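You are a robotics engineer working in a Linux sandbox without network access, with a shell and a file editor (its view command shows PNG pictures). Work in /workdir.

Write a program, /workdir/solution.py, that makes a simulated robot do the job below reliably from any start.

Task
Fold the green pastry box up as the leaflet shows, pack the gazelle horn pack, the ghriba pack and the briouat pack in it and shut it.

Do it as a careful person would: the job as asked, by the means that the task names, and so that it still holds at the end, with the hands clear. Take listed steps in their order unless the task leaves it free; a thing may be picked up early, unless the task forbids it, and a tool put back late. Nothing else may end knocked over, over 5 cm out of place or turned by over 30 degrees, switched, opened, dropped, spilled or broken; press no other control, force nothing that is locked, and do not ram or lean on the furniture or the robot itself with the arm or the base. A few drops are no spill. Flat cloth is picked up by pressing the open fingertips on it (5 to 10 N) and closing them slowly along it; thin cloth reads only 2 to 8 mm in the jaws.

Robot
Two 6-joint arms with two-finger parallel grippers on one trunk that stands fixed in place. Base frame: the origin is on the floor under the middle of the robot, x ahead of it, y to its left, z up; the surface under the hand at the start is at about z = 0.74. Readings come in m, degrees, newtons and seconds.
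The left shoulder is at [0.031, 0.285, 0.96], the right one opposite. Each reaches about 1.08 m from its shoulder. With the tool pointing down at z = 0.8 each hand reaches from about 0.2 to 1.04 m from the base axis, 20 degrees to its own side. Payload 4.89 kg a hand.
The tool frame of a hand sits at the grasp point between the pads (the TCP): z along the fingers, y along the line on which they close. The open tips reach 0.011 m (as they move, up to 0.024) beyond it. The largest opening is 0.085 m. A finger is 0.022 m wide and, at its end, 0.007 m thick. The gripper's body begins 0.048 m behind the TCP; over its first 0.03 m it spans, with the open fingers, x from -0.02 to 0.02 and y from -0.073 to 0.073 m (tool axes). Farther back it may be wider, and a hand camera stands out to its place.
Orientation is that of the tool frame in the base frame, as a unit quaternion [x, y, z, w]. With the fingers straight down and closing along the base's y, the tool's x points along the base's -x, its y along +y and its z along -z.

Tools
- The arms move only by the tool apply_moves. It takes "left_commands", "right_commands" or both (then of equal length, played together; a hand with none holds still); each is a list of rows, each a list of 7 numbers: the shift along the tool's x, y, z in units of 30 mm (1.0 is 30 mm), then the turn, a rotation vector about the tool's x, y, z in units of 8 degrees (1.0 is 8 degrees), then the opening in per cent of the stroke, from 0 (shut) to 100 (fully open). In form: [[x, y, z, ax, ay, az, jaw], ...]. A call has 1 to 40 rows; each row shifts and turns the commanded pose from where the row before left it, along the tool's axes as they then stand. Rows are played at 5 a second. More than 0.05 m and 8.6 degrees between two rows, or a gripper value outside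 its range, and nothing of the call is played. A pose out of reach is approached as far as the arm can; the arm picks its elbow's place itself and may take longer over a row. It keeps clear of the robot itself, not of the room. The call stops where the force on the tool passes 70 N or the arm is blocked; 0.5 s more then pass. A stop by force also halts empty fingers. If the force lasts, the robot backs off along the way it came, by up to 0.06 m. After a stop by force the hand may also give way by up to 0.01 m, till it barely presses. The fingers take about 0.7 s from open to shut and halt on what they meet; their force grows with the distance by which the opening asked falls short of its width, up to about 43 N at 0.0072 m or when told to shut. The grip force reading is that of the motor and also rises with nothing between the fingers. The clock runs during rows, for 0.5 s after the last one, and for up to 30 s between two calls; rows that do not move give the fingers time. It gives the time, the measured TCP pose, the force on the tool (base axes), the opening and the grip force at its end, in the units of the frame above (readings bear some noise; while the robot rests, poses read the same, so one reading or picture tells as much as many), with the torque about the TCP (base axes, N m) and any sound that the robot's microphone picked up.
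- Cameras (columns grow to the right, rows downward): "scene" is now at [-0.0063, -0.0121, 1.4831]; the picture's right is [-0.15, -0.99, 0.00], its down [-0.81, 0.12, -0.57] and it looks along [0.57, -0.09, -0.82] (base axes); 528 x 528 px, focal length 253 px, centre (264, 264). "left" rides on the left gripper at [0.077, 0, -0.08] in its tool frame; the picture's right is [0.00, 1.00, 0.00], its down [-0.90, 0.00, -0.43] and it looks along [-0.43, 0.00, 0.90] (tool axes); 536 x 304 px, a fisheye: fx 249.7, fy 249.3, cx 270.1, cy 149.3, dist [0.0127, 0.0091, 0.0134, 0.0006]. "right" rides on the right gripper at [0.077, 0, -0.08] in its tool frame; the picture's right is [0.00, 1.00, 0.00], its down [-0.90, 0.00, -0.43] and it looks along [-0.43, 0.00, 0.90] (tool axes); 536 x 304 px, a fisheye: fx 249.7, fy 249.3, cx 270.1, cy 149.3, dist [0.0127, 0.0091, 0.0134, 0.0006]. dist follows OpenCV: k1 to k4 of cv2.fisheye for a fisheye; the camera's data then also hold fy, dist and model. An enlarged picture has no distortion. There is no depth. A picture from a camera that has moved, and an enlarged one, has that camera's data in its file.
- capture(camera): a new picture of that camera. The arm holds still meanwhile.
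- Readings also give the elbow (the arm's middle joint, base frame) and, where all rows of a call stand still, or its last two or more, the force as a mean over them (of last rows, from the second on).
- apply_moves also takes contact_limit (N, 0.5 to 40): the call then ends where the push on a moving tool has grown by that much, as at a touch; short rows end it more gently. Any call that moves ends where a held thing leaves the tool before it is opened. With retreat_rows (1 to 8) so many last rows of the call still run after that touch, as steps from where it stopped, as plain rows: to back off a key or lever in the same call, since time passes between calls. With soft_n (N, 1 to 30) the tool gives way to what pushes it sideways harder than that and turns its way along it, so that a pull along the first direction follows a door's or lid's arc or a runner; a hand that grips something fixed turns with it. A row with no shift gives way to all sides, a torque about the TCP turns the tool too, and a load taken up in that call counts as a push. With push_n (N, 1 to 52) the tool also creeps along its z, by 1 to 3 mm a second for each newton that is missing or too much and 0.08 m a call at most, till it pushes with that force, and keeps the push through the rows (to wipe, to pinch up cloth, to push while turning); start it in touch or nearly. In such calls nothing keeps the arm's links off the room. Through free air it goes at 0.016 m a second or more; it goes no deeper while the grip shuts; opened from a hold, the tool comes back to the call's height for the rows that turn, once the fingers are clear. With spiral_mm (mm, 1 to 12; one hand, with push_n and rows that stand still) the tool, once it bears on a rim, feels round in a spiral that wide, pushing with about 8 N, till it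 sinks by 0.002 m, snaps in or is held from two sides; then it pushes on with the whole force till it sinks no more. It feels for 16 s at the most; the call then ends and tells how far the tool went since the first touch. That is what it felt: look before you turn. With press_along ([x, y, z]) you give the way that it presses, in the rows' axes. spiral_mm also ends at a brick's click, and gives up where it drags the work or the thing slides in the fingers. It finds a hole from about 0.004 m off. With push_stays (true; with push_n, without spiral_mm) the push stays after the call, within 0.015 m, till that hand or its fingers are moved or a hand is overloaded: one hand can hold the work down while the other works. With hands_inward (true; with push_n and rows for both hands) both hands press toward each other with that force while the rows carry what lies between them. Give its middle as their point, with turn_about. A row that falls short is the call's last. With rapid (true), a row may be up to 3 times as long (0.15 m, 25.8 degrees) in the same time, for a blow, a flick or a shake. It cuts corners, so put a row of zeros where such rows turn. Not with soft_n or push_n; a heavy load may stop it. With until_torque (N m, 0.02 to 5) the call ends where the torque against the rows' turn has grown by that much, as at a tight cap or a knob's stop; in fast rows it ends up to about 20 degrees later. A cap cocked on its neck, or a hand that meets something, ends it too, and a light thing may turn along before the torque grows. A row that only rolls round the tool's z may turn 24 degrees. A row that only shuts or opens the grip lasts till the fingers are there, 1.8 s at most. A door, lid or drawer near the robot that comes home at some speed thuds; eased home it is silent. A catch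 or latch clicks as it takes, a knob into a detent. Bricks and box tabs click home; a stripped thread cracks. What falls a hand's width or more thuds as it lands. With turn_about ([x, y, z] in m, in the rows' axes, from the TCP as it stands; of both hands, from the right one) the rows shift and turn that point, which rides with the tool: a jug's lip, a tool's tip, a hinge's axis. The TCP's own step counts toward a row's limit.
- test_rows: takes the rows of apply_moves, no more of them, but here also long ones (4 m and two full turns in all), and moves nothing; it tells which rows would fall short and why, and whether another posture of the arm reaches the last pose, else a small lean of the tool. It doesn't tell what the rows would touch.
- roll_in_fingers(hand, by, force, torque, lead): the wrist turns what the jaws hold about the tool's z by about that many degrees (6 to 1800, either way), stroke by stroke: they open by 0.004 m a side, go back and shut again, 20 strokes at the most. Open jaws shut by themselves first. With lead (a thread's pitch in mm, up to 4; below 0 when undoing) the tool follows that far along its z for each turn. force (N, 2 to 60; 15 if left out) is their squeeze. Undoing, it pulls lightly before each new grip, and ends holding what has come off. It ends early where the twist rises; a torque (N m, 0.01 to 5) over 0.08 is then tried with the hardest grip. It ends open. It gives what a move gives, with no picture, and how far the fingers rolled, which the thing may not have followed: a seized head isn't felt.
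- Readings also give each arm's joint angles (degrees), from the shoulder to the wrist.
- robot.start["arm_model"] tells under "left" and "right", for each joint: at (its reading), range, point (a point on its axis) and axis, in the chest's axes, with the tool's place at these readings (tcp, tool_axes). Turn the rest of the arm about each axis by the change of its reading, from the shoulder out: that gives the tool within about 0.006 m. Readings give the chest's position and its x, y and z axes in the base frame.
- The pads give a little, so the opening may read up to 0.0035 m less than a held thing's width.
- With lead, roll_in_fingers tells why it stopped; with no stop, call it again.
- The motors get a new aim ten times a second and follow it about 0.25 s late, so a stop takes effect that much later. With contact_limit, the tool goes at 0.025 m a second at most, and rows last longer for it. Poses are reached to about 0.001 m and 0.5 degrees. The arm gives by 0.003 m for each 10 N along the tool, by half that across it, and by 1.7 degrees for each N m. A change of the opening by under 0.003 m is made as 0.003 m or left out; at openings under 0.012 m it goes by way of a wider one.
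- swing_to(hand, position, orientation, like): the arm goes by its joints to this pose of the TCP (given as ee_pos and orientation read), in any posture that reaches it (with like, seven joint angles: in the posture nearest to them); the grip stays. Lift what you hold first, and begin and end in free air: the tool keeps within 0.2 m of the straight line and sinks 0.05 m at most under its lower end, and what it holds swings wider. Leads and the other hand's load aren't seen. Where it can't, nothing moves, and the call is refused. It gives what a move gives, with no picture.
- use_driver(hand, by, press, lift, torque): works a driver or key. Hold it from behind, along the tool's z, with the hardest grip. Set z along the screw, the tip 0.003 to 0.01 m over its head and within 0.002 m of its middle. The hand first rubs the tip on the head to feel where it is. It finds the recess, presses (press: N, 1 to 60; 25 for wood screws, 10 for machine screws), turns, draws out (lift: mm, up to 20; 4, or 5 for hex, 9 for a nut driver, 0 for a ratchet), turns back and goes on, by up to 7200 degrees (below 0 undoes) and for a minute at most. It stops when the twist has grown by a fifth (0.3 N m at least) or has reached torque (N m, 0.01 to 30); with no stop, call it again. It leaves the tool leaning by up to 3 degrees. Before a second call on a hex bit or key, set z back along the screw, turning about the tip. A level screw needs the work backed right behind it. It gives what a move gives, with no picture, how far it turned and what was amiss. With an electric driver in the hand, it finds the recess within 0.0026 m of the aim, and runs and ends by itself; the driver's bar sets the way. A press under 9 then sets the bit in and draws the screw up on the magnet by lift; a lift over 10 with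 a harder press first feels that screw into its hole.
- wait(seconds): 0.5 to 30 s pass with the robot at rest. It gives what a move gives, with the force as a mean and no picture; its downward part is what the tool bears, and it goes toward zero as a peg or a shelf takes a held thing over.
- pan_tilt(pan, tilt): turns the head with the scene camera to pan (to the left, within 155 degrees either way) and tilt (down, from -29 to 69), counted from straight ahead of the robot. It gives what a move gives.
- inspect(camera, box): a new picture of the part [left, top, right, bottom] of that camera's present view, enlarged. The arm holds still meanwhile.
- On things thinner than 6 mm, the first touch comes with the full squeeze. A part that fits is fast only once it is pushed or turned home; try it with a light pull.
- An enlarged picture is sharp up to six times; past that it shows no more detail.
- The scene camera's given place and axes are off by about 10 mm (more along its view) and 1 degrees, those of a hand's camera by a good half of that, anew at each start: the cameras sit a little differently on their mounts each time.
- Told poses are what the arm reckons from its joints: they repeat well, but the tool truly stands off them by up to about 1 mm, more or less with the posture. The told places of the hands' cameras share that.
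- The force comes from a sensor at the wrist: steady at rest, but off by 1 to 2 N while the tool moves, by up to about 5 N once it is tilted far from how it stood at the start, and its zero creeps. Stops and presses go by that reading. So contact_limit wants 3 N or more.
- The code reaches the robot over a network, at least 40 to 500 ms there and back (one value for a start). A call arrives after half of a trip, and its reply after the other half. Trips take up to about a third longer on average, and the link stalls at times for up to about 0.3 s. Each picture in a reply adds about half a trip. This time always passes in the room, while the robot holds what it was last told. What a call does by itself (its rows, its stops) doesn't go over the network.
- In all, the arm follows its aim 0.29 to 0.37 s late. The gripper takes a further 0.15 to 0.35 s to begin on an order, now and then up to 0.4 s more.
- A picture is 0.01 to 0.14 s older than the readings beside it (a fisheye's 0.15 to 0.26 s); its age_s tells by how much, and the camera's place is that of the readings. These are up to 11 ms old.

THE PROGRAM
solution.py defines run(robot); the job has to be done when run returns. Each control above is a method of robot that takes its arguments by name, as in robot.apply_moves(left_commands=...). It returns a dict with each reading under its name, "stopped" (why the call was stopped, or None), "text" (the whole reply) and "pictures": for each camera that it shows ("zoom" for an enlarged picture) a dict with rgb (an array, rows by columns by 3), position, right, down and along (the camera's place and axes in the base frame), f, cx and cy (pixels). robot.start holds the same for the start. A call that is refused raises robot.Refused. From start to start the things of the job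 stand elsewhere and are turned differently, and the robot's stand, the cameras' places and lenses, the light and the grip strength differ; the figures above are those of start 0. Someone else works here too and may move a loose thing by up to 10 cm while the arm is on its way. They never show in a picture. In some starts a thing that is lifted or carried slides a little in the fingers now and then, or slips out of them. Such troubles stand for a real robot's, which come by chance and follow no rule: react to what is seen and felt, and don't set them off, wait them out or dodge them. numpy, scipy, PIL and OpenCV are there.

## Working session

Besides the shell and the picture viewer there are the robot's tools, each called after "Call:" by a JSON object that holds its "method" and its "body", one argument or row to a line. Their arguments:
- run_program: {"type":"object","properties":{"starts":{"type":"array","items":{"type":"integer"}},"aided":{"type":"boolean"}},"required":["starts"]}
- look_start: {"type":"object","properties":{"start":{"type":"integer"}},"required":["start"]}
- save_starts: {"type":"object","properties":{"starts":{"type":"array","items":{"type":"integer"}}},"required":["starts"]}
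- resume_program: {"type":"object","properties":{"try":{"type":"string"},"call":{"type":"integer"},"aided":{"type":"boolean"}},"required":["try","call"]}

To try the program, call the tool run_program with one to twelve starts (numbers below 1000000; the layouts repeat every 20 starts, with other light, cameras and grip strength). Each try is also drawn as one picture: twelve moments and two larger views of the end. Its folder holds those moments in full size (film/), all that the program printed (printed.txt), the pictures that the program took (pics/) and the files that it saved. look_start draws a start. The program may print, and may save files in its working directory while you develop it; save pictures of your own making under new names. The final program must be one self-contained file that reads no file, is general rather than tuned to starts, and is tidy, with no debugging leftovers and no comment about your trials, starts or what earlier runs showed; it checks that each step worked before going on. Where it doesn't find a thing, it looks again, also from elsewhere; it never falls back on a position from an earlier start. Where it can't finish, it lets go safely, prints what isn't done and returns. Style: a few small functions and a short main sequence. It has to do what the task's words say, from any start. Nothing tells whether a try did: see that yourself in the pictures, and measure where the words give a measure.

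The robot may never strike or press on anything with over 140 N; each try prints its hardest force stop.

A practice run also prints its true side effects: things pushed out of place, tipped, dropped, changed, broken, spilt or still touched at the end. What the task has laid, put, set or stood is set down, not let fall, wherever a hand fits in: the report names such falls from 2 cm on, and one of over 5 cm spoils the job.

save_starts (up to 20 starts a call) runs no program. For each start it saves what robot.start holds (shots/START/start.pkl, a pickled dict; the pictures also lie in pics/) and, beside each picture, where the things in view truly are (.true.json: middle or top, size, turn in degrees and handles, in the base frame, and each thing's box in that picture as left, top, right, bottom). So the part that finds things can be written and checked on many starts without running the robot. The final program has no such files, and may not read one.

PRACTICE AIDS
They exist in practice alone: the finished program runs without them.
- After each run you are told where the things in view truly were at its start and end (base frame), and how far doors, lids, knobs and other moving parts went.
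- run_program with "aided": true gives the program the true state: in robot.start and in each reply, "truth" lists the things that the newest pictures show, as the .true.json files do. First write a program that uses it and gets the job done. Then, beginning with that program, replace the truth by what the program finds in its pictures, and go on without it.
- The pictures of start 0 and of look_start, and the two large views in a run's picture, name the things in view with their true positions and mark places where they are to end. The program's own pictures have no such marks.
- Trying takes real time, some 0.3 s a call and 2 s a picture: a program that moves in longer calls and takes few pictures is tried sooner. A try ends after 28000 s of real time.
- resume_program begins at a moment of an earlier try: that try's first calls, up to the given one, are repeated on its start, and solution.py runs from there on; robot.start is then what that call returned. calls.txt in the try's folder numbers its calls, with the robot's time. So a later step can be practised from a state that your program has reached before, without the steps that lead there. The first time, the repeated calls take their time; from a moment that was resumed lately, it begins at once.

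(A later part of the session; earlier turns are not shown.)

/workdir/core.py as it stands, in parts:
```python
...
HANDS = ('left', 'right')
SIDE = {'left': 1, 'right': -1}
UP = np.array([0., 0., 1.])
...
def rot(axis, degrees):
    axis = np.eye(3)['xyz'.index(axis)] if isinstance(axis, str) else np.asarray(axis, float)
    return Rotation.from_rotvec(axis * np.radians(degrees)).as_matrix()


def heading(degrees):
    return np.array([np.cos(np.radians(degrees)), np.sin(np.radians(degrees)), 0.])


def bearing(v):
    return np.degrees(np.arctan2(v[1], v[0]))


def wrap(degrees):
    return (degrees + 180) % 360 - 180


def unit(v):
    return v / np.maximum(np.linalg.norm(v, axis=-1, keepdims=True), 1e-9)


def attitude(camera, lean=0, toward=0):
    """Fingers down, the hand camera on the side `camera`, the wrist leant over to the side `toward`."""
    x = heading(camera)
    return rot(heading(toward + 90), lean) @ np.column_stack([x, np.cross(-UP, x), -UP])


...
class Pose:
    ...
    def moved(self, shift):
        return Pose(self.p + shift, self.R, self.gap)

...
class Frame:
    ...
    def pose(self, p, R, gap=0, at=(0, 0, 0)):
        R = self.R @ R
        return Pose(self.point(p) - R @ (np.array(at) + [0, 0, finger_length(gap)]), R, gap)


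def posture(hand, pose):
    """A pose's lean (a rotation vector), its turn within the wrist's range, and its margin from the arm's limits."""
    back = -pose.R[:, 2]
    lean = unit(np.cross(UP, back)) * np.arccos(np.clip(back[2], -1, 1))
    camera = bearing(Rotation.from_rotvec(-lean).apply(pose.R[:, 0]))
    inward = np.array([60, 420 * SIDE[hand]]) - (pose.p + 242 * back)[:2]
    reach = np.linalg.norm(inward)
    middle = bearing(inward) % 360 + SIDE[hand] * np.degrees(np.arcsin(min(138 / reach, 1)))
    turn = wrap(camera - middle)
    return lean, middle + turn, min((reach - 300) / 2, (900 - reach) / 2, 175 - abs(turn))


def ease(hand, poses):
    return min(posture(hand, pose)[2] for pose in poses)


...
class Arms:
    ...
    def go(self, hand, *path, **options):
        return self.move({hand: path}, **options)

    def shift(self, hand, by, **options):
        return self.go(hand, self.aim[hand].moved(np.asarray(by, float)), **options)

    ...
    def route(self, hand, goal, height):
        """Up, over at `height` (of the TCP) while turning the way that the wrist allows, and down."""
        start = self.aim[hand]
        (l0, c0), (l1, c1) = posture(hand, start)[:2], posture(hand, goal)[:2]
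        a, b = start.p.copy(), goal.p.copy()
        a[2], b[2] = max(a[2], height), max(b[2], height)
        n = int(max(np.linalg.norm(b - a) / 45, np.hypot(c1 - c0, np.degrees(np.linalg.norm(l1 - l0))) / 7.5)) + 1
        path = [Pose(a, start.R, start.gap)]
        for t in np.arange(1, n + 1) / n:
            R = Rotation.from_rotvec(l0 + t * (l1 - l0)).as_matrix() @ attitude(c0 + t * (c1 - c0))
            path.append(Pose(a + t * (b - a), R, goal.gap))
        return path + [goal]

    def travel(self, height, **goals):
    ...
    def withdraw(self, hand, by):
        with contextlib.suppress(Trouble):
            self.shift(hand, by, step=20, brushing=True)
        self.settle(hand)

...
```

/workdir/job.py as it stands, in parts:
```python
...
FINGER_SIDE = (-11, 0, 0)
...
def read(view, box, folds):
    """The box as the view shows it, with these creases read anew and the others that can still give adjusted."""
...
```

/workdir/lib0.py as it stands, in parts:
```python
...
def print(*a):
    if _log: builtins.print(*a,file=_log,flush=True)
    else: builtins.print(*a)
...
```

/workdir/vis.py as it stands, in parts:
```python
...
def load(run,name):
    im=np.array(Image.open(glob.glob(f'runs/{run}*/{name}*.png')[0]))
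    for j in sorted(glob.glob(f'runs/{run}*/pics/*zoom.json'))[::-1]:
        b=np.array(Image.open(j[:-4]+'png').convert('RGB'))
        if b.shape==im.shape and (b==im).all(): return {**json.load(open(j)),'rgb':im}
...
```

```bash
cd /workdir; awk '$1>=205 && $1<=254' runs/060_start7/trace.txt | cut -c1-200; grep -c click runs/060_start*/trace.txt
```

```text
205 apply t516 l [571.8  30.5 804.8] F[ 0.4 -0.7  0.7] g16.0 
206 apply t518 l [570.7  29.7 806.8] F[ 0.2 -1.2  0. ] g16.0 
208 apply t519 l [571.1  29.8 778.3] F[-0.1 -1.1  1. ] g16.0 
209 apply t522 l [571.8  29.8 768.9] F[-4.5 -0.7 24.7] g17.3 
210 apply t525 l [571.8  29.8 768.9] F[-4.7 -0.4 25. ] g17.3 r [ 580.  -253.9  767. ] F[-1.8  1.  -1. ] g0.0 
211 apply t526 l [571.9  29.8 768.9] F[-4.3 -0.8 24.6] g17.3 r [ 581.3 -256.1  766.8] F[-1.6  1.6 -0.8] g0.0 
212 apply t536 l [572.   29.8 768.9] F[-4.  -0.8 24.4] g17.3 r [579.9 -88.  802.9] F[-0.2  3.2  6. ] g42.0 
213 wait t549 l [572.2  29.7 768.9] F[-3.5 -1.4 24.2] g16.8 r [580.  -88.4 802.5] F[0.6 2.2 5.3] g41.5 
214 apply t552 l [572.9  29.  768.8] F[-2.5 -4.2 23.7] g16.5 r [579.9 -86.4 775. ] F[ 1.4 14.7  5.1] g47.3 
215 apply t553 l [572.9  28.6 768.8] F[-2.3 -5.4 23.3] g16.5 r [579.8 -88.7 775.7] F[ 1.4 16.5  5.5] g50.5 
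216 apply t559 l [572.7  28.3 768.7] F[-2.1 -6.2 23. ] g16.5 r [579.5 -89.3 775. ] F[ 1.3 16.   5.1] g50.8 
217 apply t566 l [572.7  28.4 768.7] F[-2.2 -5.6 23.2] g16.5 r [579.6 -86.6 777.9] F[1.4 1.6 2. ] g46.0 
218 apply t572 l [572.8  28.4 768.7] F[-2.5 -5.1 23.3] g16.5 r [579.6 -86.6 778.1] F[1.2 1.9 1.2] g46.0 
219 apply t573 l [572.7  28.8 769.3] F[-1.2 -0.8  2.6] g16.0 r [579.3 -95.3 808.4] F[ 0.  -0.1  0.1] g20.5 stopped in row 3 (right hand): the held thing left the tool; the commanded pose is now the me
220 apply t575 l [572.8  28.7 769.4] F[-0.1 -0.5  1.5] g16.0 r [579.  -93.8 848.4] F[ 0.   0.2 -0.7] g20.0 
221 apply t576 l [572.8  28.7 769.4] F[-0.2 -0.7  1.9] g16.0 r [579.1 -93.8 848.7] F[-0.1 -0.1 -0.7] g0.0 
222 apply t578 l [572.8  28.7 769.4] F[-0.3 -0.7  1.8] g16.0 r [579.5 -92.5 827. ] F[-0.3  0.6  1.4] g0.0 
223 apply t581 l [572.5  28.6 769.4] F[ 0.4 -1.2  0.9] g16.0 r [579.5 -91.5 819.6] F[-4.7  2.7 23.9] g0.0 
224 apply t585 l [572.6  28.7 769.4] F[-0.7 -1.9  1.7] g16.0 r [579.8 -91.6 819.3] F[-7.2  1.6 34.6] g0.0 
225 wait t594 l [572.8  28.6 769.4] F[ 0.  -1.8  1.6] g16.0 r [580.3 -91.5 819.4] F[-5.8  1.5 34.2] g0.0 
226 apply t595 l [573.   28.6 769.3] F[-1.2 -1.4  2.8] g16.0 r [579.2 -92.9 843.7] F[-0.2  0.8 -0.7] g0.0 
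227 apply t596 l [572.6  43.7 824.6] F[ 0.3 -1.  -0.6] g16.0 r [579.4 -92.8 843.9] F[-0.4  0.6 -0.8] g0.0 
228 apply t601 l [ 439.6  480.6 1000.5] F[ 0.1 -0.1 -0.4] g16.0 r [ 440.7 -480.   999.8] F[-0.1  0.6 -0.3] g0.0 
229 apply t602 l [ 440.8  479.4 1000.2] F[-0.2  0.1 -0.6] g16.0 r [ 440.6 -480.1  999.8] F[ 0.   0.4 -0.2] g0.0 
231 apply t608 l [575.   28.3 805.5] F[-0.3 -0.9 -0.2] g16.0 
232 apply t609 l [575.   28.8 805.3] F[-0.3 -1.9 -0.2] g16.0 
234 apply t611 l [575.   28.7 777.5] F[-0.2 -1.   0.4] g16.0 
235 apply t614 l [575.4  29.  768.7] F[-4.4 -1.1 25.1] g17.3 
236 apply t617 l [575.4  29.  768.8] F[-3.1 -1.7 23.7] g17.3 r [ 583.5 -110.9  852. ] F[-0.1  0.5  0.4] g84.8 
237 apply t618 l [575.3  29.  768.8] F[-2.4 -1.3 22.9] g16.8 r [ 582.1 -112.3  848.9] F[-0.5  0.7 -0.1] g84.8 
238 apply t624 l [575.3  29.  768.8] F[-2.3 -1.  23.1] g16.8 r [582.5 -90.5 804. ] F[-1.1  1.3  9.5] g37.2 
239 wait t637 l [575.4  29.  768.8] F[-2.3 -1.5 22.8] g16.8 r [582.5 -90.8 800.1] F[0.8 2.5 2.2] g36.5 
240 apply t640 l [575.4  28.9 768.8] F[-2.2 -1.3 23. ] g16.8 r [581.9 -93.3 772.2] F[0.3 1.  1.4] g36.0 
241 apply t641 l [575.6  28.7 768.8] F[-2.1 -2.7 22.4] g16.5 r [582.8 -92.6 773.8] F[ 0.  10.3  2.8] g20.5 
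242 apply t643 l [575.5  29.  768.8] F[-1.7 -1.4 22.2] g16.5 r [582.7 -97.5 773.9] F[-1.3 -2.2  5.4] g9.2 
243 apply t645 l [575.6  29.  768.8] F[-1.9 -1.6 22.3] g16.5 r [582.4 -97.6 774.2] F[-0.3  0.1 -0.4] g12.5 
244 apply t647 l [575.6  29.  768.8] F[-1.7 -1.5 22.3] g16.5 r [582.7 -97.5 773.7] F[-0.1  0.4  0.1] g20.5 
245 apply t649 l [575.6  29.  768.8] F[-2.  -1.5 22.4] g16.5 r [582.4 -96.4 848.6] F[-0.3  0.3 -0.7] g20.5 
246 apply t650 l [575.6  29.  768.8] F[-1.8 -1.3 22.1] g16.5 r [582.1 -96.5 849. ] F[-0.6  0.4 -1. ] g0.0 
247 apply t652 l [575.7  29.  768.8] F[-2.  -1.4 22.4] g16.5 r [581.8 -95.3 827.1] F[0.4 0.2 0.3] g0.0 
248 apply t655 l [575.6  29.  768.8] F[-0.8 -1.7 21.4] g16.5 r [582.6 -94.2 818.7] F[-5.2  0.1 25.5] g0.0  heard: click, click
249 wait t664 l [575.7  29.  768.9] F[-0.4 -1.8 21.3] g16.0 r [582.9 -94.2 818.7] F[-4.4  0.1 25.4] g0.0 
250 apply t665 l [575.7  29.  768.9] F[-2.  -1.4 21.9] g16.5 r [581.5 -95.4 847.9] F[ 0.   0.5 -0.7] g0.0 
251 apply t667 l [574.3  43.8 814.8] F[-0.3 -1.2 -0.2] g16.0 r [582.3 -95.2 848. ] F[ 0.1  0.1 -0.7] g0.0 
252 apply t671 l [439.8 479.7 999.9] F[-0.1  0.2  0.1] g16.0 r [ 441.6 -480.4 1000.6] F[-0.3  0.   0. ] g0.0 
253 apply t672 r [ 440.7 -479.3 1000.8] F[-0.1  0.1 -0.1] g0.0 
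runs/060_start0/trace.txt:0
runs/060_start12/trace.txt:0
runs/060_start14/trace.txt:0
runs/060_start17/trace.txt:0
runs/060_start19/trace.txt:2
runs/060_start2/trace.txt:2
runs/060_start3/trace.txt:2
runs/060_start7/trace.txt:2
```

View /workdir/runs/060_start14/film.png

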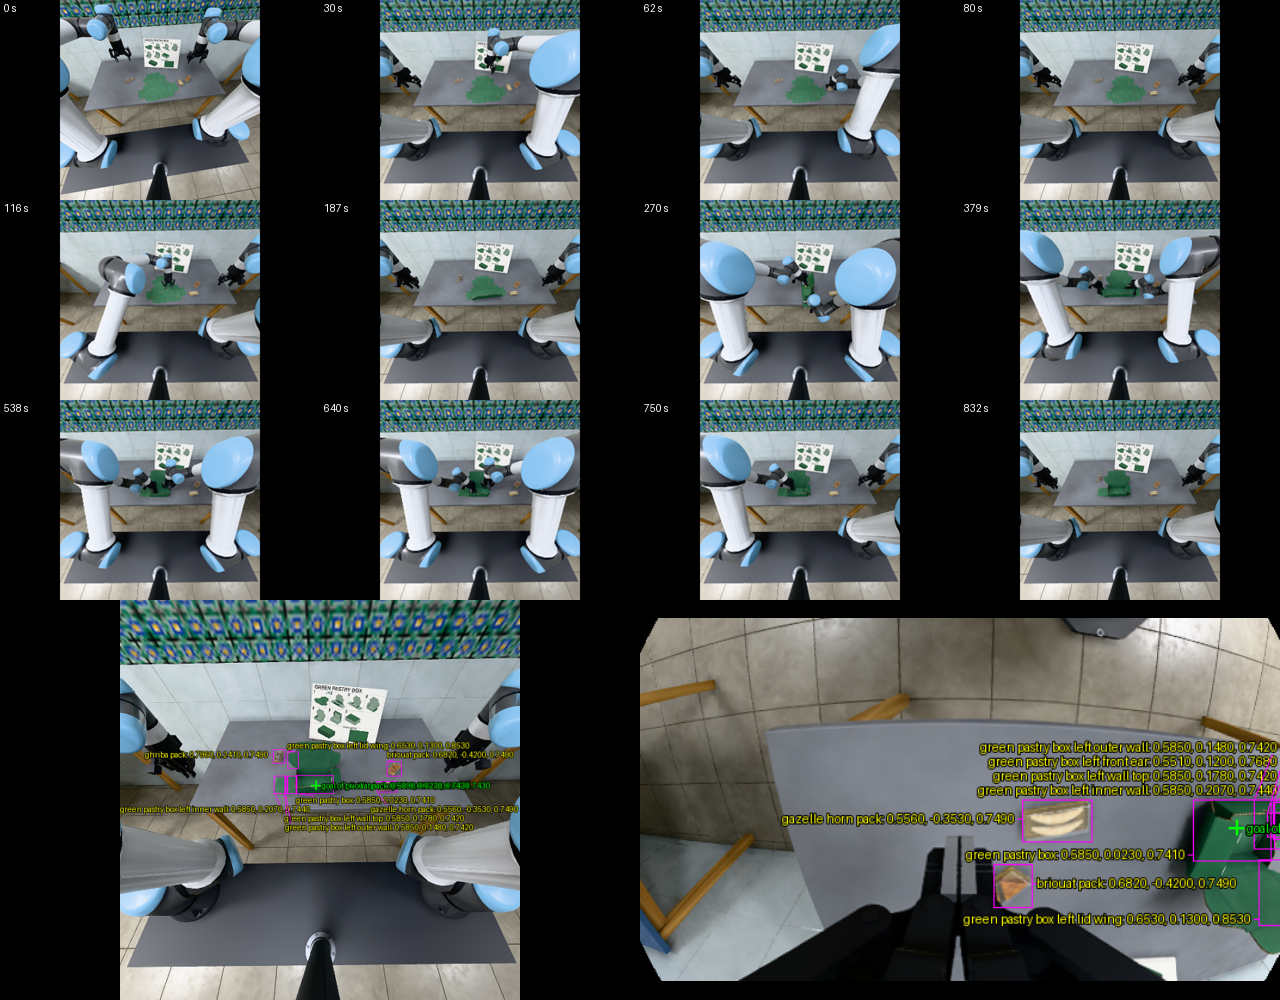

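```bash
cd /workdir
python3 - <<'E'
import pickle,numpy as np,json,glob
np.set_printoptions(precision=4,suppress=True)
for s in (0,5):
    st=pickle.load(open(f'shots/{s}/start.pkl','rb'))
    print(st['chest position'],st['chest axes'])
    for h in ('left','right'):
        m=st['arm_model'][h]
        if s==0 or h=='left': print(h,m)
for s in range(20):
    T=json.load(open(glob.glob(f'shots/{s}/pics/*scene.true.json')[0]))
    T=T if isinstance(T,list) else T.get('things',T)
    b=[t for t in T if t['name']=='green pastry box'][0]
    print(s,b['centre'],b['yaw'],end=' | ')
E
```

```text
[-0.0001, 0.0, 0.9601] [[1.0, 0.0004, 0.0], [-0.0004, 1.0, 0.0], [0.0, 0.0, 1.0]]
left {'at': [12.04, 24.26, 0.0, 84.57, 108.87, 90.03, 12.14], 'range': [[-170.0, 170.0], [-95.0, 112.0], [0.0, 0.0], [2.0, 164.0], [-66.0, 273.0], [-170.0, 170.0], [-175.0, 175.0]], 'point': [[0.06, 0.42, 0.0], [0.0312, 0.285, 0.0], [0.0312, 0.285, 0.0], [0.2293, 0.3767, 0.3875], [0.5922, 0.2993, 0.2609], [0.5657, 0.1751, 0.2609], [0.6635, 0.1543, 0.161]], 'axis': [[0.0, 0.0, -1.0], [0.2086, 0.978, 0.0], [0.0, 0.0, 0.0], [0.2086, 0.978, 0.0], [-0.2086, -0.978, 0.0], [0.978, -0.2086, 0.0006], [-0.0007, -0.0004, 1.0]], 'slides': [False, False, False, False, False, False, False], 'tcp': [0.6637, 0.1543, 0.0189], 'tool_axes': [[-1.0, -0.0016, -0.0007], [-0.0016, 1.0, 0.0004], [0.0007, 0.0004, -1.0]]}
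right {'at': [-9.22, 7.53, 0.0, 93.77, 101.3, 90.15, -9.31], 'range': [[-170.0, 170.0], [-95.0, 112.0], [0.0, 0.0], [2.0, 164.0], [-66.0, 273.0], [-170.0, 170.0], [-175.0, 175.0]], 'point': [[0.06, -0.42, 0.0], [0.0821, -0.2838, 0.0], [0.0821, -0.2838, 0.0], [0.1161, -0.422, 0.4213], [0.4955, -0.4836, 0.3445], [0.5159, -0.3582, 0.3445], [0.6146, -0.3745, 0.2445]], 'axis': [[0.0, 0.0, 1.0], [0.1602, 0.9871, 0.0], [0.0, 0.0, 0.0], [0.1602, 0.9871, 0.0], [-0.1602, -0.9871, 0.0], [-0.9871, 0.1602, 0.0], [-0.0004, -0.0027, -1.0]], 'slides': [False, False, False, False, False, False, False], 'tcp': [0.6145, -0.3749, 0.1025], 'tool_axes': [[-1.0, -0.0016, 0.0004], [-0.0016, 1.0, -0.0027], [-0.0004, -0.0027, -1.0]]}
[-0.0001, 0.0, 0.9601] [[1.0, 0.0004, 0.0], [-0.0004, 1.0, 0.0], [0.0, 0.0, 1.0]]
left {'at': [1.46, 19.73, 0.0, 83.43, 103.16, 89.98, 1.5], 'range': [[-170.0, 170.0], [-95.0, 112.0], [0.0, 0.0], [2.0, 164.0], [-66.0, 273.0], [-170.0, 170.0], [-175.0, 175.0]], 'point': [[0.06, 0.42, 0.0], [0.0565, 0.282, 0.0], [0.0565, 0.282, 0.0], [0.2033, 0.4093, 0.4], [0.5848, 0.3996, 0.3108], [0.5816, 0.2726, 0.3108], [0.6816, 0.2701, 0.2108]], 'axis': [[0.0, 0.0, -1.0], [0.0255, 0.9997, 0.0], [0.0, 0.0, 0.0], [0.0255, 0.9997, 0.0], [-0.0255, -0.9997, 0.0], [0.9997, -0.0255, 0.0001], [-0.0001, 0.0003, 1.0]], 'slides': [False, False, False, False, False, False, False], 'tcp': [0.6816, 0.27, 0.0688], 'tool_axes': [[-1.0, -0.0006, -0.0001], [-0.0006, 1.0, -0.0003], [0.0001, -0.0003, -1.0]]}
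0 [0.664, -0.108, 0.741] -83.0 | 1 [0.534, 0.151, 0.741] -120.0 | 2 [0.584, 0.109, 0.741] -144.0 | 3 [0.627, 0.038, 0.741] -21.0 | 4 [0.68, -0.02, 0.741] -165.0 | 5 [0.687, -0.022, 0.741] -26.0 | 6 [0.626, 0.1, 0.741] -145.0 | 7 [0.57, -0.118, 0.741] -53.0 | 8 [0.633, -0.065, 0.741] 4.0 | 9 [0.458, 0.016, 0.741] -60.0 | 10 [0.641, 0.066, 0.741] 144.0 | 11 [0.641, -0.132, 0.741] 1.0 | 12 [0.541, 0.121, 0.741] 84.0 | 13 [0.507, -0.073, 0.741] -70.0 | 14 [0.564, -0.066, 0.741] -82.0 | 15 [0.711, -0.026, 0.741] -98.0 | 16 [0.576, 0.004, 0.741] -132.0 | 17 [0.667, -0.085, 0.741] -64.0 | 18 [0.596, -0.073, 0.741] -87.0 | 19 [0.538, 0.107, 0.741] -59.0 | 
```

```bash
cd /workdir; python3 - <<'E'
import re
s=open('core.py').read()
old=s[s.index('def posture(hand, pose):'):s.index('def ease(')]
new='''def arm_plane(hand, pose):
    """The wrist as seen from the shoulder, and the bearing of the upright plane that the arm moves in."""
    wrist = pose.p - 242 * pose.R[:, 2] - (60, 420 * SIDE[hand], 960)
    return wrist, bearing(wrist) + SIDE[hand] * np.degrees(np.arcsin(min(134 / np.hypot(*wrist[:2]), 1)))


def spare_reach(hand, pose):
    """How much farther than to this pose the arm could stretch."""
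    wrist, plane = arm_plane(hand, pose)
    forearm_end = wrist - 100 * unit(np.cross(pose.R[:, 2], heading(plane + 90)))
    return 810 - np.hypot(forearm_end @ heading(plane), forearm_end[2])


def drawn_in(hand, pose):
    """The pose, drawn toward the shoulder if it is out of reach."""
    return pose.moved(1.2 * min(spare_reach(hand, pose), 0) * heading(arm_plane(hand, pose)[1]))


def posture(hand, pose):
    """A pose's lean (a rotation vector), its turn within the wrist's range, and its margin from the arm's limits."""
    back, (wrist, plane) = -pose.R[:, 2], arm_plane(hand, pose)
    lean = unit(np.cross(UP, back)) * np.arccos(np.clip(back[2], -1, 1))
    turn = wrap(bearing(Rotation.from_rotvec(-lean).apply(pose.R[:, 0])) - plane - 180)
    return lean, plane + 180 + turn, min((np.hypot(*wrist[:2]) - 300) / 2, spare_reach(hand, pose) / 2, 175 - abs(turn))


'''
s=s.replace(old,new)
s=s.replace("        return path + [goal]\n","        return [drawn_in(hand, pose) for pose in path] + [goal]\n")
s=s.replace("""            self.shift(hand, by, step=20, brushing=True)
        self.settle""","""            self.go(hand, drawn_in(hand, self.aim[hand].moved(by)), step=20, brushing=True)
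        self.settle""")
open('core.py','w').write(s)
E
cat > t_reach.py <<'E'
from job import *
import pickle,json,glob
st=pickle.load(open('shots/0/start.pkl','rb'))
for h in HANDS:
    P=Pose(np.array(st[h+'_ee_pos'])*1000,Rotation.from_quat(st[h+'_orientation']).as_matrix(),85); q=np.radians(st[h+'_joint angles'][3])
    print(h,810-spare_reach(h,P),np.sqrt(425**2+392.2**2+2*425*392.2*np.cos(q)),arm_plane(h,P)[1],posture(h,P)[1:],st[h+'_joint angles'])
for name,h,p,R in (('0','left',(684.4,-116.4,893.6),rot('z',-83)@attitude(90,24,90)),('17','left',(708.8,-97.4,958.1),rot('z',-64)@attitude(90,28,90)),('3','left',(713.9,-3.3,988.6),rot('z',-92)@attitude(180,25,90)),('12','right',(687.6,136.9,799.9),rot('z',84)@attitude(-90,27,-90))):
    print(name,spare_reach(h,Pose(p,R,0)))
def margins(box,holder,worker,x):
    H=[box.pose((x,12,z),attitude(90,28,90),40) for z in (3,45)]
    W=[box.pose((x,-118,6),attitude(-90),0,FINGER_SIDE),box.pose((x,-140,15),attitude(-90,30,-90),0),box.pose((x,-24,25),attitude(-90,30,-90),0)]
    return ease(holder,H),ease(worker,W)
L=[(664,-108,-83),(534,151,-120),(584,109,-144),(627,38,-21),(680,-20,-165),(687,-22,-26),(626,100,-145),(570,-118,-53),(633,-65,4),(458,16,-60),(641,66,144),(641,-132,1),(541,121,84),(507,-73,-70),(564,-66,-82),(711,-26,-98),(576,4,-132),(667,-85,-64),(596,-73,-87),(538,107,-59)]
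for i,l in enumerate(L):
    b=Frame(*l); print(i,l,'%.2f'%np.cos(np.radians(l[2])),*[np.round(margins(b,*hs,x)) for hs in (HANDS,HANDS[::-1]) for x in (28,-28)])
for yaw in range(-180,180,20):
    print('%4d'%yaw,*['%4.0f'%min(max(min(margins(Frame(x,y,yaw),*hs,xx)) for hs in (HANDS,HANDS[::-1]) for xx in (28,-28) if np.cos(np.radians(yaw))*SIDE[hs[0]]>-.5) for y in (-140,-70,0,70,140)) for x in range(460,741,40)])
E
python3 t_reach.py
```

```text
left 604.660056313056 604.8295035884023 -12.00247238972518 (np.float64(180.114591520829), np.float64(102.66997184347201)) [12.0, 24.3, 0.0, 84.6, 108.9, 90.0, 12.1]
right 558.832624432184 558.8847017262611 -9.144380111351815 (np.float64(180.11459152082895), np.float64(125.58368778390798)) [-9.2, 7.5, 0.0, 93.8, 101.3, 90.2, -9.3]
0 -0.8258796637617252
17 -7.385180223475231
3 -8.871848624949507
12 -10.227092371128265
0 (664, -108, -83) 0.12 [-6. 60.] [12. 75.] [ 0. 87.] [  4. 111.]
1 (534, 151, -120) -0.50 [ 4. 84.] [ 9. 74.] [ 54. -13.] [ 55. -13.]
2 (584, 109, -144) -0.81 [23. 55.] [26. 30.] [73. 29.] [74. 47.]
3 (627, 38, -21) 0.93 [ 75. 113.] [74. 96.] [22. 51.] [28. 61.]
4 (680, -20, -165) -0.97 [27. 38.] [11. 16.] [ 81. 105.] [ 82. 103.]
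5 (687, -22, -26) 0.90 [ 66. 112.] [ 73. 105.] [16. 19.] [28. 44.]
6 (626, 100, -145) -0.82 [24. 47.] [28. 22.] [72. 51.] [63. 70.]
7 (570, -118, -53) 0.60 [59. 15.] [57.  9.] [13. 67.] [ 9. 81.]
8 (633, -65, 4) 1.00 [108.  76.] [110.  76.] [ 59. -34.] [ 57. -19.]
9 (458, 16, -60) 0.50 [47. 13.] [44. 28.] [-4. 85.] [ 1. 85.]
10 (641, 66, 144) -0.81 [ 90. -58.] [ 89. -63.] [148.  48.] [140.  50.]
11 (641, -132, 1) 1.00 [92. 73.] [112.  72.] [ 61. -60.] [ 60. -44.]
12 (541, 121, 84) 0.10 [ 66. -11.] [82.  7.] [119.   1.] [124.   5.]
13 (507, -73, -70) 0.34 [44.  1.] [41. 17.] [-4. 95.] [ 1. 96.]
14 (564, -66, -82) 0.14 [31. 37.] [28. 57.] [  5. 113.] [  9. 116.]
15 (711, -26, -98) -0.14 [-11. 126.] [ -0. 117.] [ 18. 115.] [  9. 120.]
16 (576, 4, -132) -0.67 [ 5. 81.] [ 9. 82.] [53. 44.] [55. 47.]
17 (667, -85, -64) 0.44 [16. 60.] [39. 62.] [ 4. 73.] [ -0. 100.]
18 (596, -73, -87) 0.05 [26. 52.] [23. 73.] [  8. 121.] [ 12. 123.]
19 (538, 107, -59) 0.52 [38. 73.] [34. 85.] [-2. 97.] [ 2. 94.]
-180   64   69   70   72   73   73   73   69
-160   17   37   57   68   67   67   67   50
-140  -24   -5   15   35   48   50   43   25
-120    0    2    8   10   26   33   16   12
-100    5    4   16   18   17    8   -1   -2
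 -80    5    4   16   18   17    8   -1   -2
 -60  -38  -23   -8   10   26   33   16   -1
 -40  -24   -5   15   35   48   50   43   25
 -20   17   37   57   68   67   67   67   50
   0   64   69   70   72   73   73   73   69
  20   53   55   55   56   56   57   57   50
  40   35   41   41   41   42   42   27    9
  60   28   28   28   27   16   -2  -20  -39
  80   15   15   10    0   -4  -23  -42  -60
 100   15   15   10    0   -4  -23  -42  -60
 120   28   28   28   27   16   -2  -20  -39
 140   35   41   41   41   42   42   27    9
 160   53   55   55   56   56   57   57   50
```

```bash
cd /workdir; sed -n '/in right ears/,/in left ears/p' runs/060_start19/log.txt | cut -c1-150; awk '$1>=154 && $1<=266' runs/060_start19/trace.txt | cut -c1-120; ls runs/060_start19/*.png
```

```text
in right ears @ 153
   packs ghr(400,361) gaz(452,-352) bri(717,-261)
   check 163 (538,-84,-0.0) err -5.8 94.0 -3.0 BW=89/130 RFE=-15/-10
  > folding in the right ears: the box has moved
   measure 0.21 168 !box(548,-204,741,6,t0) BW=89 FW=87 LBE=-14 LFE=-13 RFE=-10
   measure 0.64 172 !box(548,-204,741,6,t0) BW=89 FW=87 LBE=-14 LFE=-13 RFE=-10
 176 t358 r392 a0.99 (549,-205,5.4) err 1.0 -0.7 -0.3 RFE=-10/-10 RBE=-15
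   packs ghr(400,361) bri(724,-280) gaz(452,-352)
   packs ghr(400,360) bri(748,-332)
   measure 0.10 218 !box(569,-264,755,11,t13) BW=83 FW=84 LBE=-14 LFE=-11 RFE=-12
   measure 0.50 222 !box(569,-264,755,11,t13) BW=83 FW=84 LBE=-14 LFE=-11 RFE=-12
   measure 0.64 226 !box(569,-264,755,11,t13) BW=83 FW=84 LBE=-14 LFE=-11 RFE=-12
   measure 0.62 230 !box(569,-264,755,11,t13) BW=83 FW=84 LBE=-14 LFE=-11 RFE=-12
   measure 0.64 234 !box(569,-264,755,11,t13) BW=83 FW=84 LBE=-14 LFE=-11 RFE=-12
 265 t540 r611 a1.00 (498,9,-89.8) err 1.6 1.9 -0.2 RFE=90 RBE=92
in left ears @ 265
154 pan_t t329 
155 wait t331 l [ 439.7  480.6 1000.4] F[-0.1 -0.9 -0.2] g0.0 r [ 440.1 -479.9 1000. ] F[-0.5  0.3 -0.7] g49.9 
161 apply t337 l [ 584.4 -144.5  829.8] F[-0.6 -1.2  1.6] g44.4 
162 apply t338 l [ 583.4 -145.2  829.5] F[-0.3 -1.2  1.2] g44.4 
164 apply t340 l [ 583.4 -145.2  829.7] F[-0.8 -1.5  1.1] g58.3 
165 apply t341 l [ 583.5 -145.4  889.6] F[ 0.3 -0.7 -0.2] g58.3 
166 apply t346 l [ 436.7  479.5 1001.9] F[ 0.2 -1.3 -0.3] g58.3 
167 apply t347 l [440.  479.6 999.8] F[ 0.  -1.  -0.3] g58.3 
169 pan_t t351 
170 wait t352 l [440.  479.5 999.8] F[ 0.1 -1.1 -0.4] g58.3 r [ 440.1 -479.9 1000. ] F[ 0.1  0.2 -0.5] g49.9 
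173 pan_t t357 
174 wait t358 l [440.  479.5 999.8] F[ 0.  -1.1 -0.2] g58.3 r [ 440.1 -479.9 1000. ] F[-0.4  0.4 -0.2] g49.9 
177 pan_t t366 
178 wait t368 l [440.  479.5 999.8] F[ 0.3 -1.  -0.3] g58.3 r [ 440.1 -479.9 1000. ] F[-0.2  0.5 -0.3] g49.9 
184 apply t372 r [ 720.9 -280.8  820.9] F[0.3 0.6 0.1] g84.7 
185 apply t373 r [ 721.6 -281.8  820.6] F[-0.5  0.3 -0.1] g84.7 
186 wait t374 l [ 440.5  479.5 1000. ] F[-0.2 -1.  -0.2] g58.3 r [ 721.4 -281.5  820.7] F[-0.1  0.5 -0.4] g84.7 
188 apply t376 r [ 718.2 -279.8  787.7] F[0.  0.5 0.4] g69.9 
189 apply t378 r [ 717.3 -279.7  765.3] F[0.3 0.2 0.2] g69.9 
190 apply t384 r [ 718.3 -280.   765.4] F[0.2 0.1 1. ] g48.1 
191 apply t386 r [ 716.2 -280.5  797.8] F[ 0.   0.4 -1.4] g47.6 
192 apply t387 r [ 741.7 -329.2  798.2] F[ 0.   1.2 -1.1] g47.6 
193 apply t388 r [ 742.7 -329.2  797.9] F[-0.4  0.8 -0.7] g47.6 
194 apply t391 r [ 742.7 -329.1  771. ] F[ 0.3  0.4 -0.1] g47.6 
195 apply t392 r [ 742.7 -329.1  771. ] F[-0.3  0.5  0.4] g68.4 
196 apply t394 r [ 741.8 -329.1  820.8] F[-0.3  0.6 -0.6] g68.4 
197 apply t397 r [ 440.9 -480.6 1000.9] F[ 0.1  0.6 -0.2] g68.4 
198 apply t398 r [ 440.1 -480.3  999.6] F[ 0.5  0.5 -0.1] g68.4 
199 pan_t t399 
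200 wait t401 l [ 440.4  479.6 1000. ] F[ 0.3 -1.2 -0.1] g58.3 r [ 440.1 -480.3  999.6] F[ 0.5  0.6 -0.1] g68.4 
205 pan_t t403 
206 wait t405 l [ 440.4  479.6 1000. ] F[ 0.3 -1.1  0. ] g58.3 r [ 440.1 -480.3  999.6] F[0.2 0.3 0.4] g68.4 
212 pan_t t408 
213 wait t409 l [ 440.4  479.6 1000. ] F[ 0.4 -0.9  0. ] g58.3 r [ 440.1 -480.3  999.6] F[-0.1  0.6  0. ] g68.4 
219 pan_t t412 
220 wait t414 l [ 440.4  479.6 1000. ] F[ 0.2 -0.8 -0.1] g58.3 r [ 440.1 -480.3  999.6] F[ 0.6  0.4 -0.1] g68.4 
223 pan_t t417 
224 wait t418 l [ 440.4  479.6 1000. ] F[ 0.6 -1.   0. ] g58.3 r [ 440.1 -480.3  999.6] F[ 0.5  0.3 -0.1] g68.4 
227 pan_t t427 
228 wait t428 l [ 440.4  479.6 1000. ] F[ 0.4 -0.8  0. ] g58.3 r [ 440.1 -480.3  999.6] F[0.5 0.7 0.4] g68.4 
231 pan_t t437 
232 wait t439 l [ 440.4  479.6 1000. ] F[ 0.2 -0.7  0. ] g58.3 r [ 440.1 -480.3  999.6] F[ 0.1  0.8 -0.1] g68.4 
235 apply t448 r [ 634.6 -315.4  828.2] F[0.1 0.5 0.1] g44.1 
236 apply t449 r [ 633.7 -314.4  829.9] F[-0.2  0.4 -0.4] g44.4 
238 apply t451 r [ 633.9 -314.3  789. ] F[-0.5  0.4  0.5] g44.1 
239 apply t453 r [ 633.9 -314.2  789. ] F[-0.2  0.4  0.6] g2.9 
240 apply t458 r [438.7 -45.2 792.8] F[-0.1  0.7 -0.2] g2.9 
241 apply t459 r [438.5 -45.1 790.7] F[-0.6  0.5  0.2] g2.9 
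242 apply t461 r [438.5 -45.  790.7] F[-0.5 -0.4  0.2] g44.7 
243 apply t462 r [438.2 -45.2 841. ] F[-0.4  0.  -0.4] g44.7 
244 apply t466 r [ 439.3 -480.4  998.6] F[-0.4  0.5  0.1] g44.7 
245 apply t467 r [ 439.3 -480.5  999.5] F[-0.2  0.1  0.2] g44.7 
247 apply t472 l [497. 190. 801.] F[-0.2 -0.1  0.1] g66.4 
248 apply t473 l [496.5 190.1 801.7] F[-0.3 -0.1 -0.1] g66.4 
250 apply t474 l [497.3 190.  773.8] F[-0.4  0.1  0.3] g66.4 
251 apply t478 l [498.2 189.6 761.2] F[-3.2 -4.6 31.2] g70.5 
252 apply t481 l [498.3 189.7 761.1] F[-3.2 -4.5 30.9] g70.5 r [ 595.  -170.5  768.6] F[0.5 0.8 0.2] g0.0 
253 apply t482 l [498.2 189.7 761.1] F[-3.2 -4.6 31.3] g70.5 r [ 596.2 -171.6  768.5] F[-0.1  0.5  0.4] g0.0 
254 apply t487 l [498.3 189.7 761.1] F[-3.3 -4.4 31.2] g70.5 r [523.7 -72.1 777.1] F[-0.7 -0.3  0.4] g0.0 
255 wait t503 l [498.3 189.8 761.1] F[-3.2 -4.2 31. ] g70.5 r [523.7 -72.1 777.1] F[-0.6  0.1  0.4] g0.0 
256 apply t506 l [498.4 189.9 761.1] F[-3.4 -3.9 31.1] g70.5 r [ 531.1 -175.2  791.9] F[-0.4  0.5 -0.4] g0.0 
257 apply t509 l [498.3 189.9 761.1] F[-3.7 -3.8 30.7] g70.5 r [ 401.2 -167.8  768.6] F[-0.1 -0.2  0. ] g0.0 
258 apply t514 l [498.3 189.9 761. ] F[-3.4 -2.3 30.8] g70.5 r [464.1 -71.2 781.7] F[ 0.5 -0.3  0.5] g0.0 
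259 wait t530 l [498.3 189.9 761. ] F[-3.3 -2.2 31. ] g70.5 r [464.2 -71.3 781.6] F[0.7 0.  0. ] g0.0 
260 apply t532 l [498.3 189.9 761. ] F[-3.4 -1.9 30.7] g70.5 r [ 462.9 -170.9  796.5] F[ 0.1  0.4 -0.1] g0.0 
261 apply t534 l [497.3 199.6 803.7] F[ 0.1 -0.2 -1. ] g66.4 r [ 463.6 -170.4  796.4] F[0.  0.9 0.1] g0.0 stopped in row
262 apply t535 l [497.7 199.7 819.6] F[-0.7 -0.4 -0.8] g66.4 r [ 463.5 -170.5  796.4] F[0.1 0.8 0.6] g0.0 
263 apply t539 l [442.5 481.7 999. ] F[-0.6 -1.4  0. ] g66.4 r [ 440.3 -480.1 1000.3] F[-0.3  0.9 -0.3] g0.0 
264 apply t540 l [ 440.1  480.2 1000.1] F[-1.1 -0.4 -0.3] g66.4 
266 apply t547 r [ 498.8 -172.7  801.5] F[0.  0.3 0.1] g66.4 
runs/060_start19/00_FW.png
runs/060_start19/01_BW.png
runs/060_start19/02_BW.png
runs/060_start19/03_moved.png
runs/060_start19/04_lost.png
runs/060_start19/05_lost.png
runs/060_start19/06_RBE_RFE.png
runs/060_start19/07_lost.png
runs/060_start19/08_lost.png
runs/060_start19/09_lost.png
runs/060_start19/10_lost.png
runs/060_start19/11_lost.png
runs/060_start19/12_RBE_RFE.png
runs/060_start19/13_LBE_LFE.png
runs/060_start19/14_ROW.png
runs/060_start19/15_ROW.png
runs/060_start19/16_ROW.png
runs/060_start19/17_LOW.png
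runs/060_start19/18_LOW.png
runs/060_start19/19_LOW.png
runs/060_start19/20_RLW.png
runs/060_start19/21_LLW.png
runs/060_start19/22_TF.png
runs/060_start19/23_L.png
runs/060_start19/film.png
```

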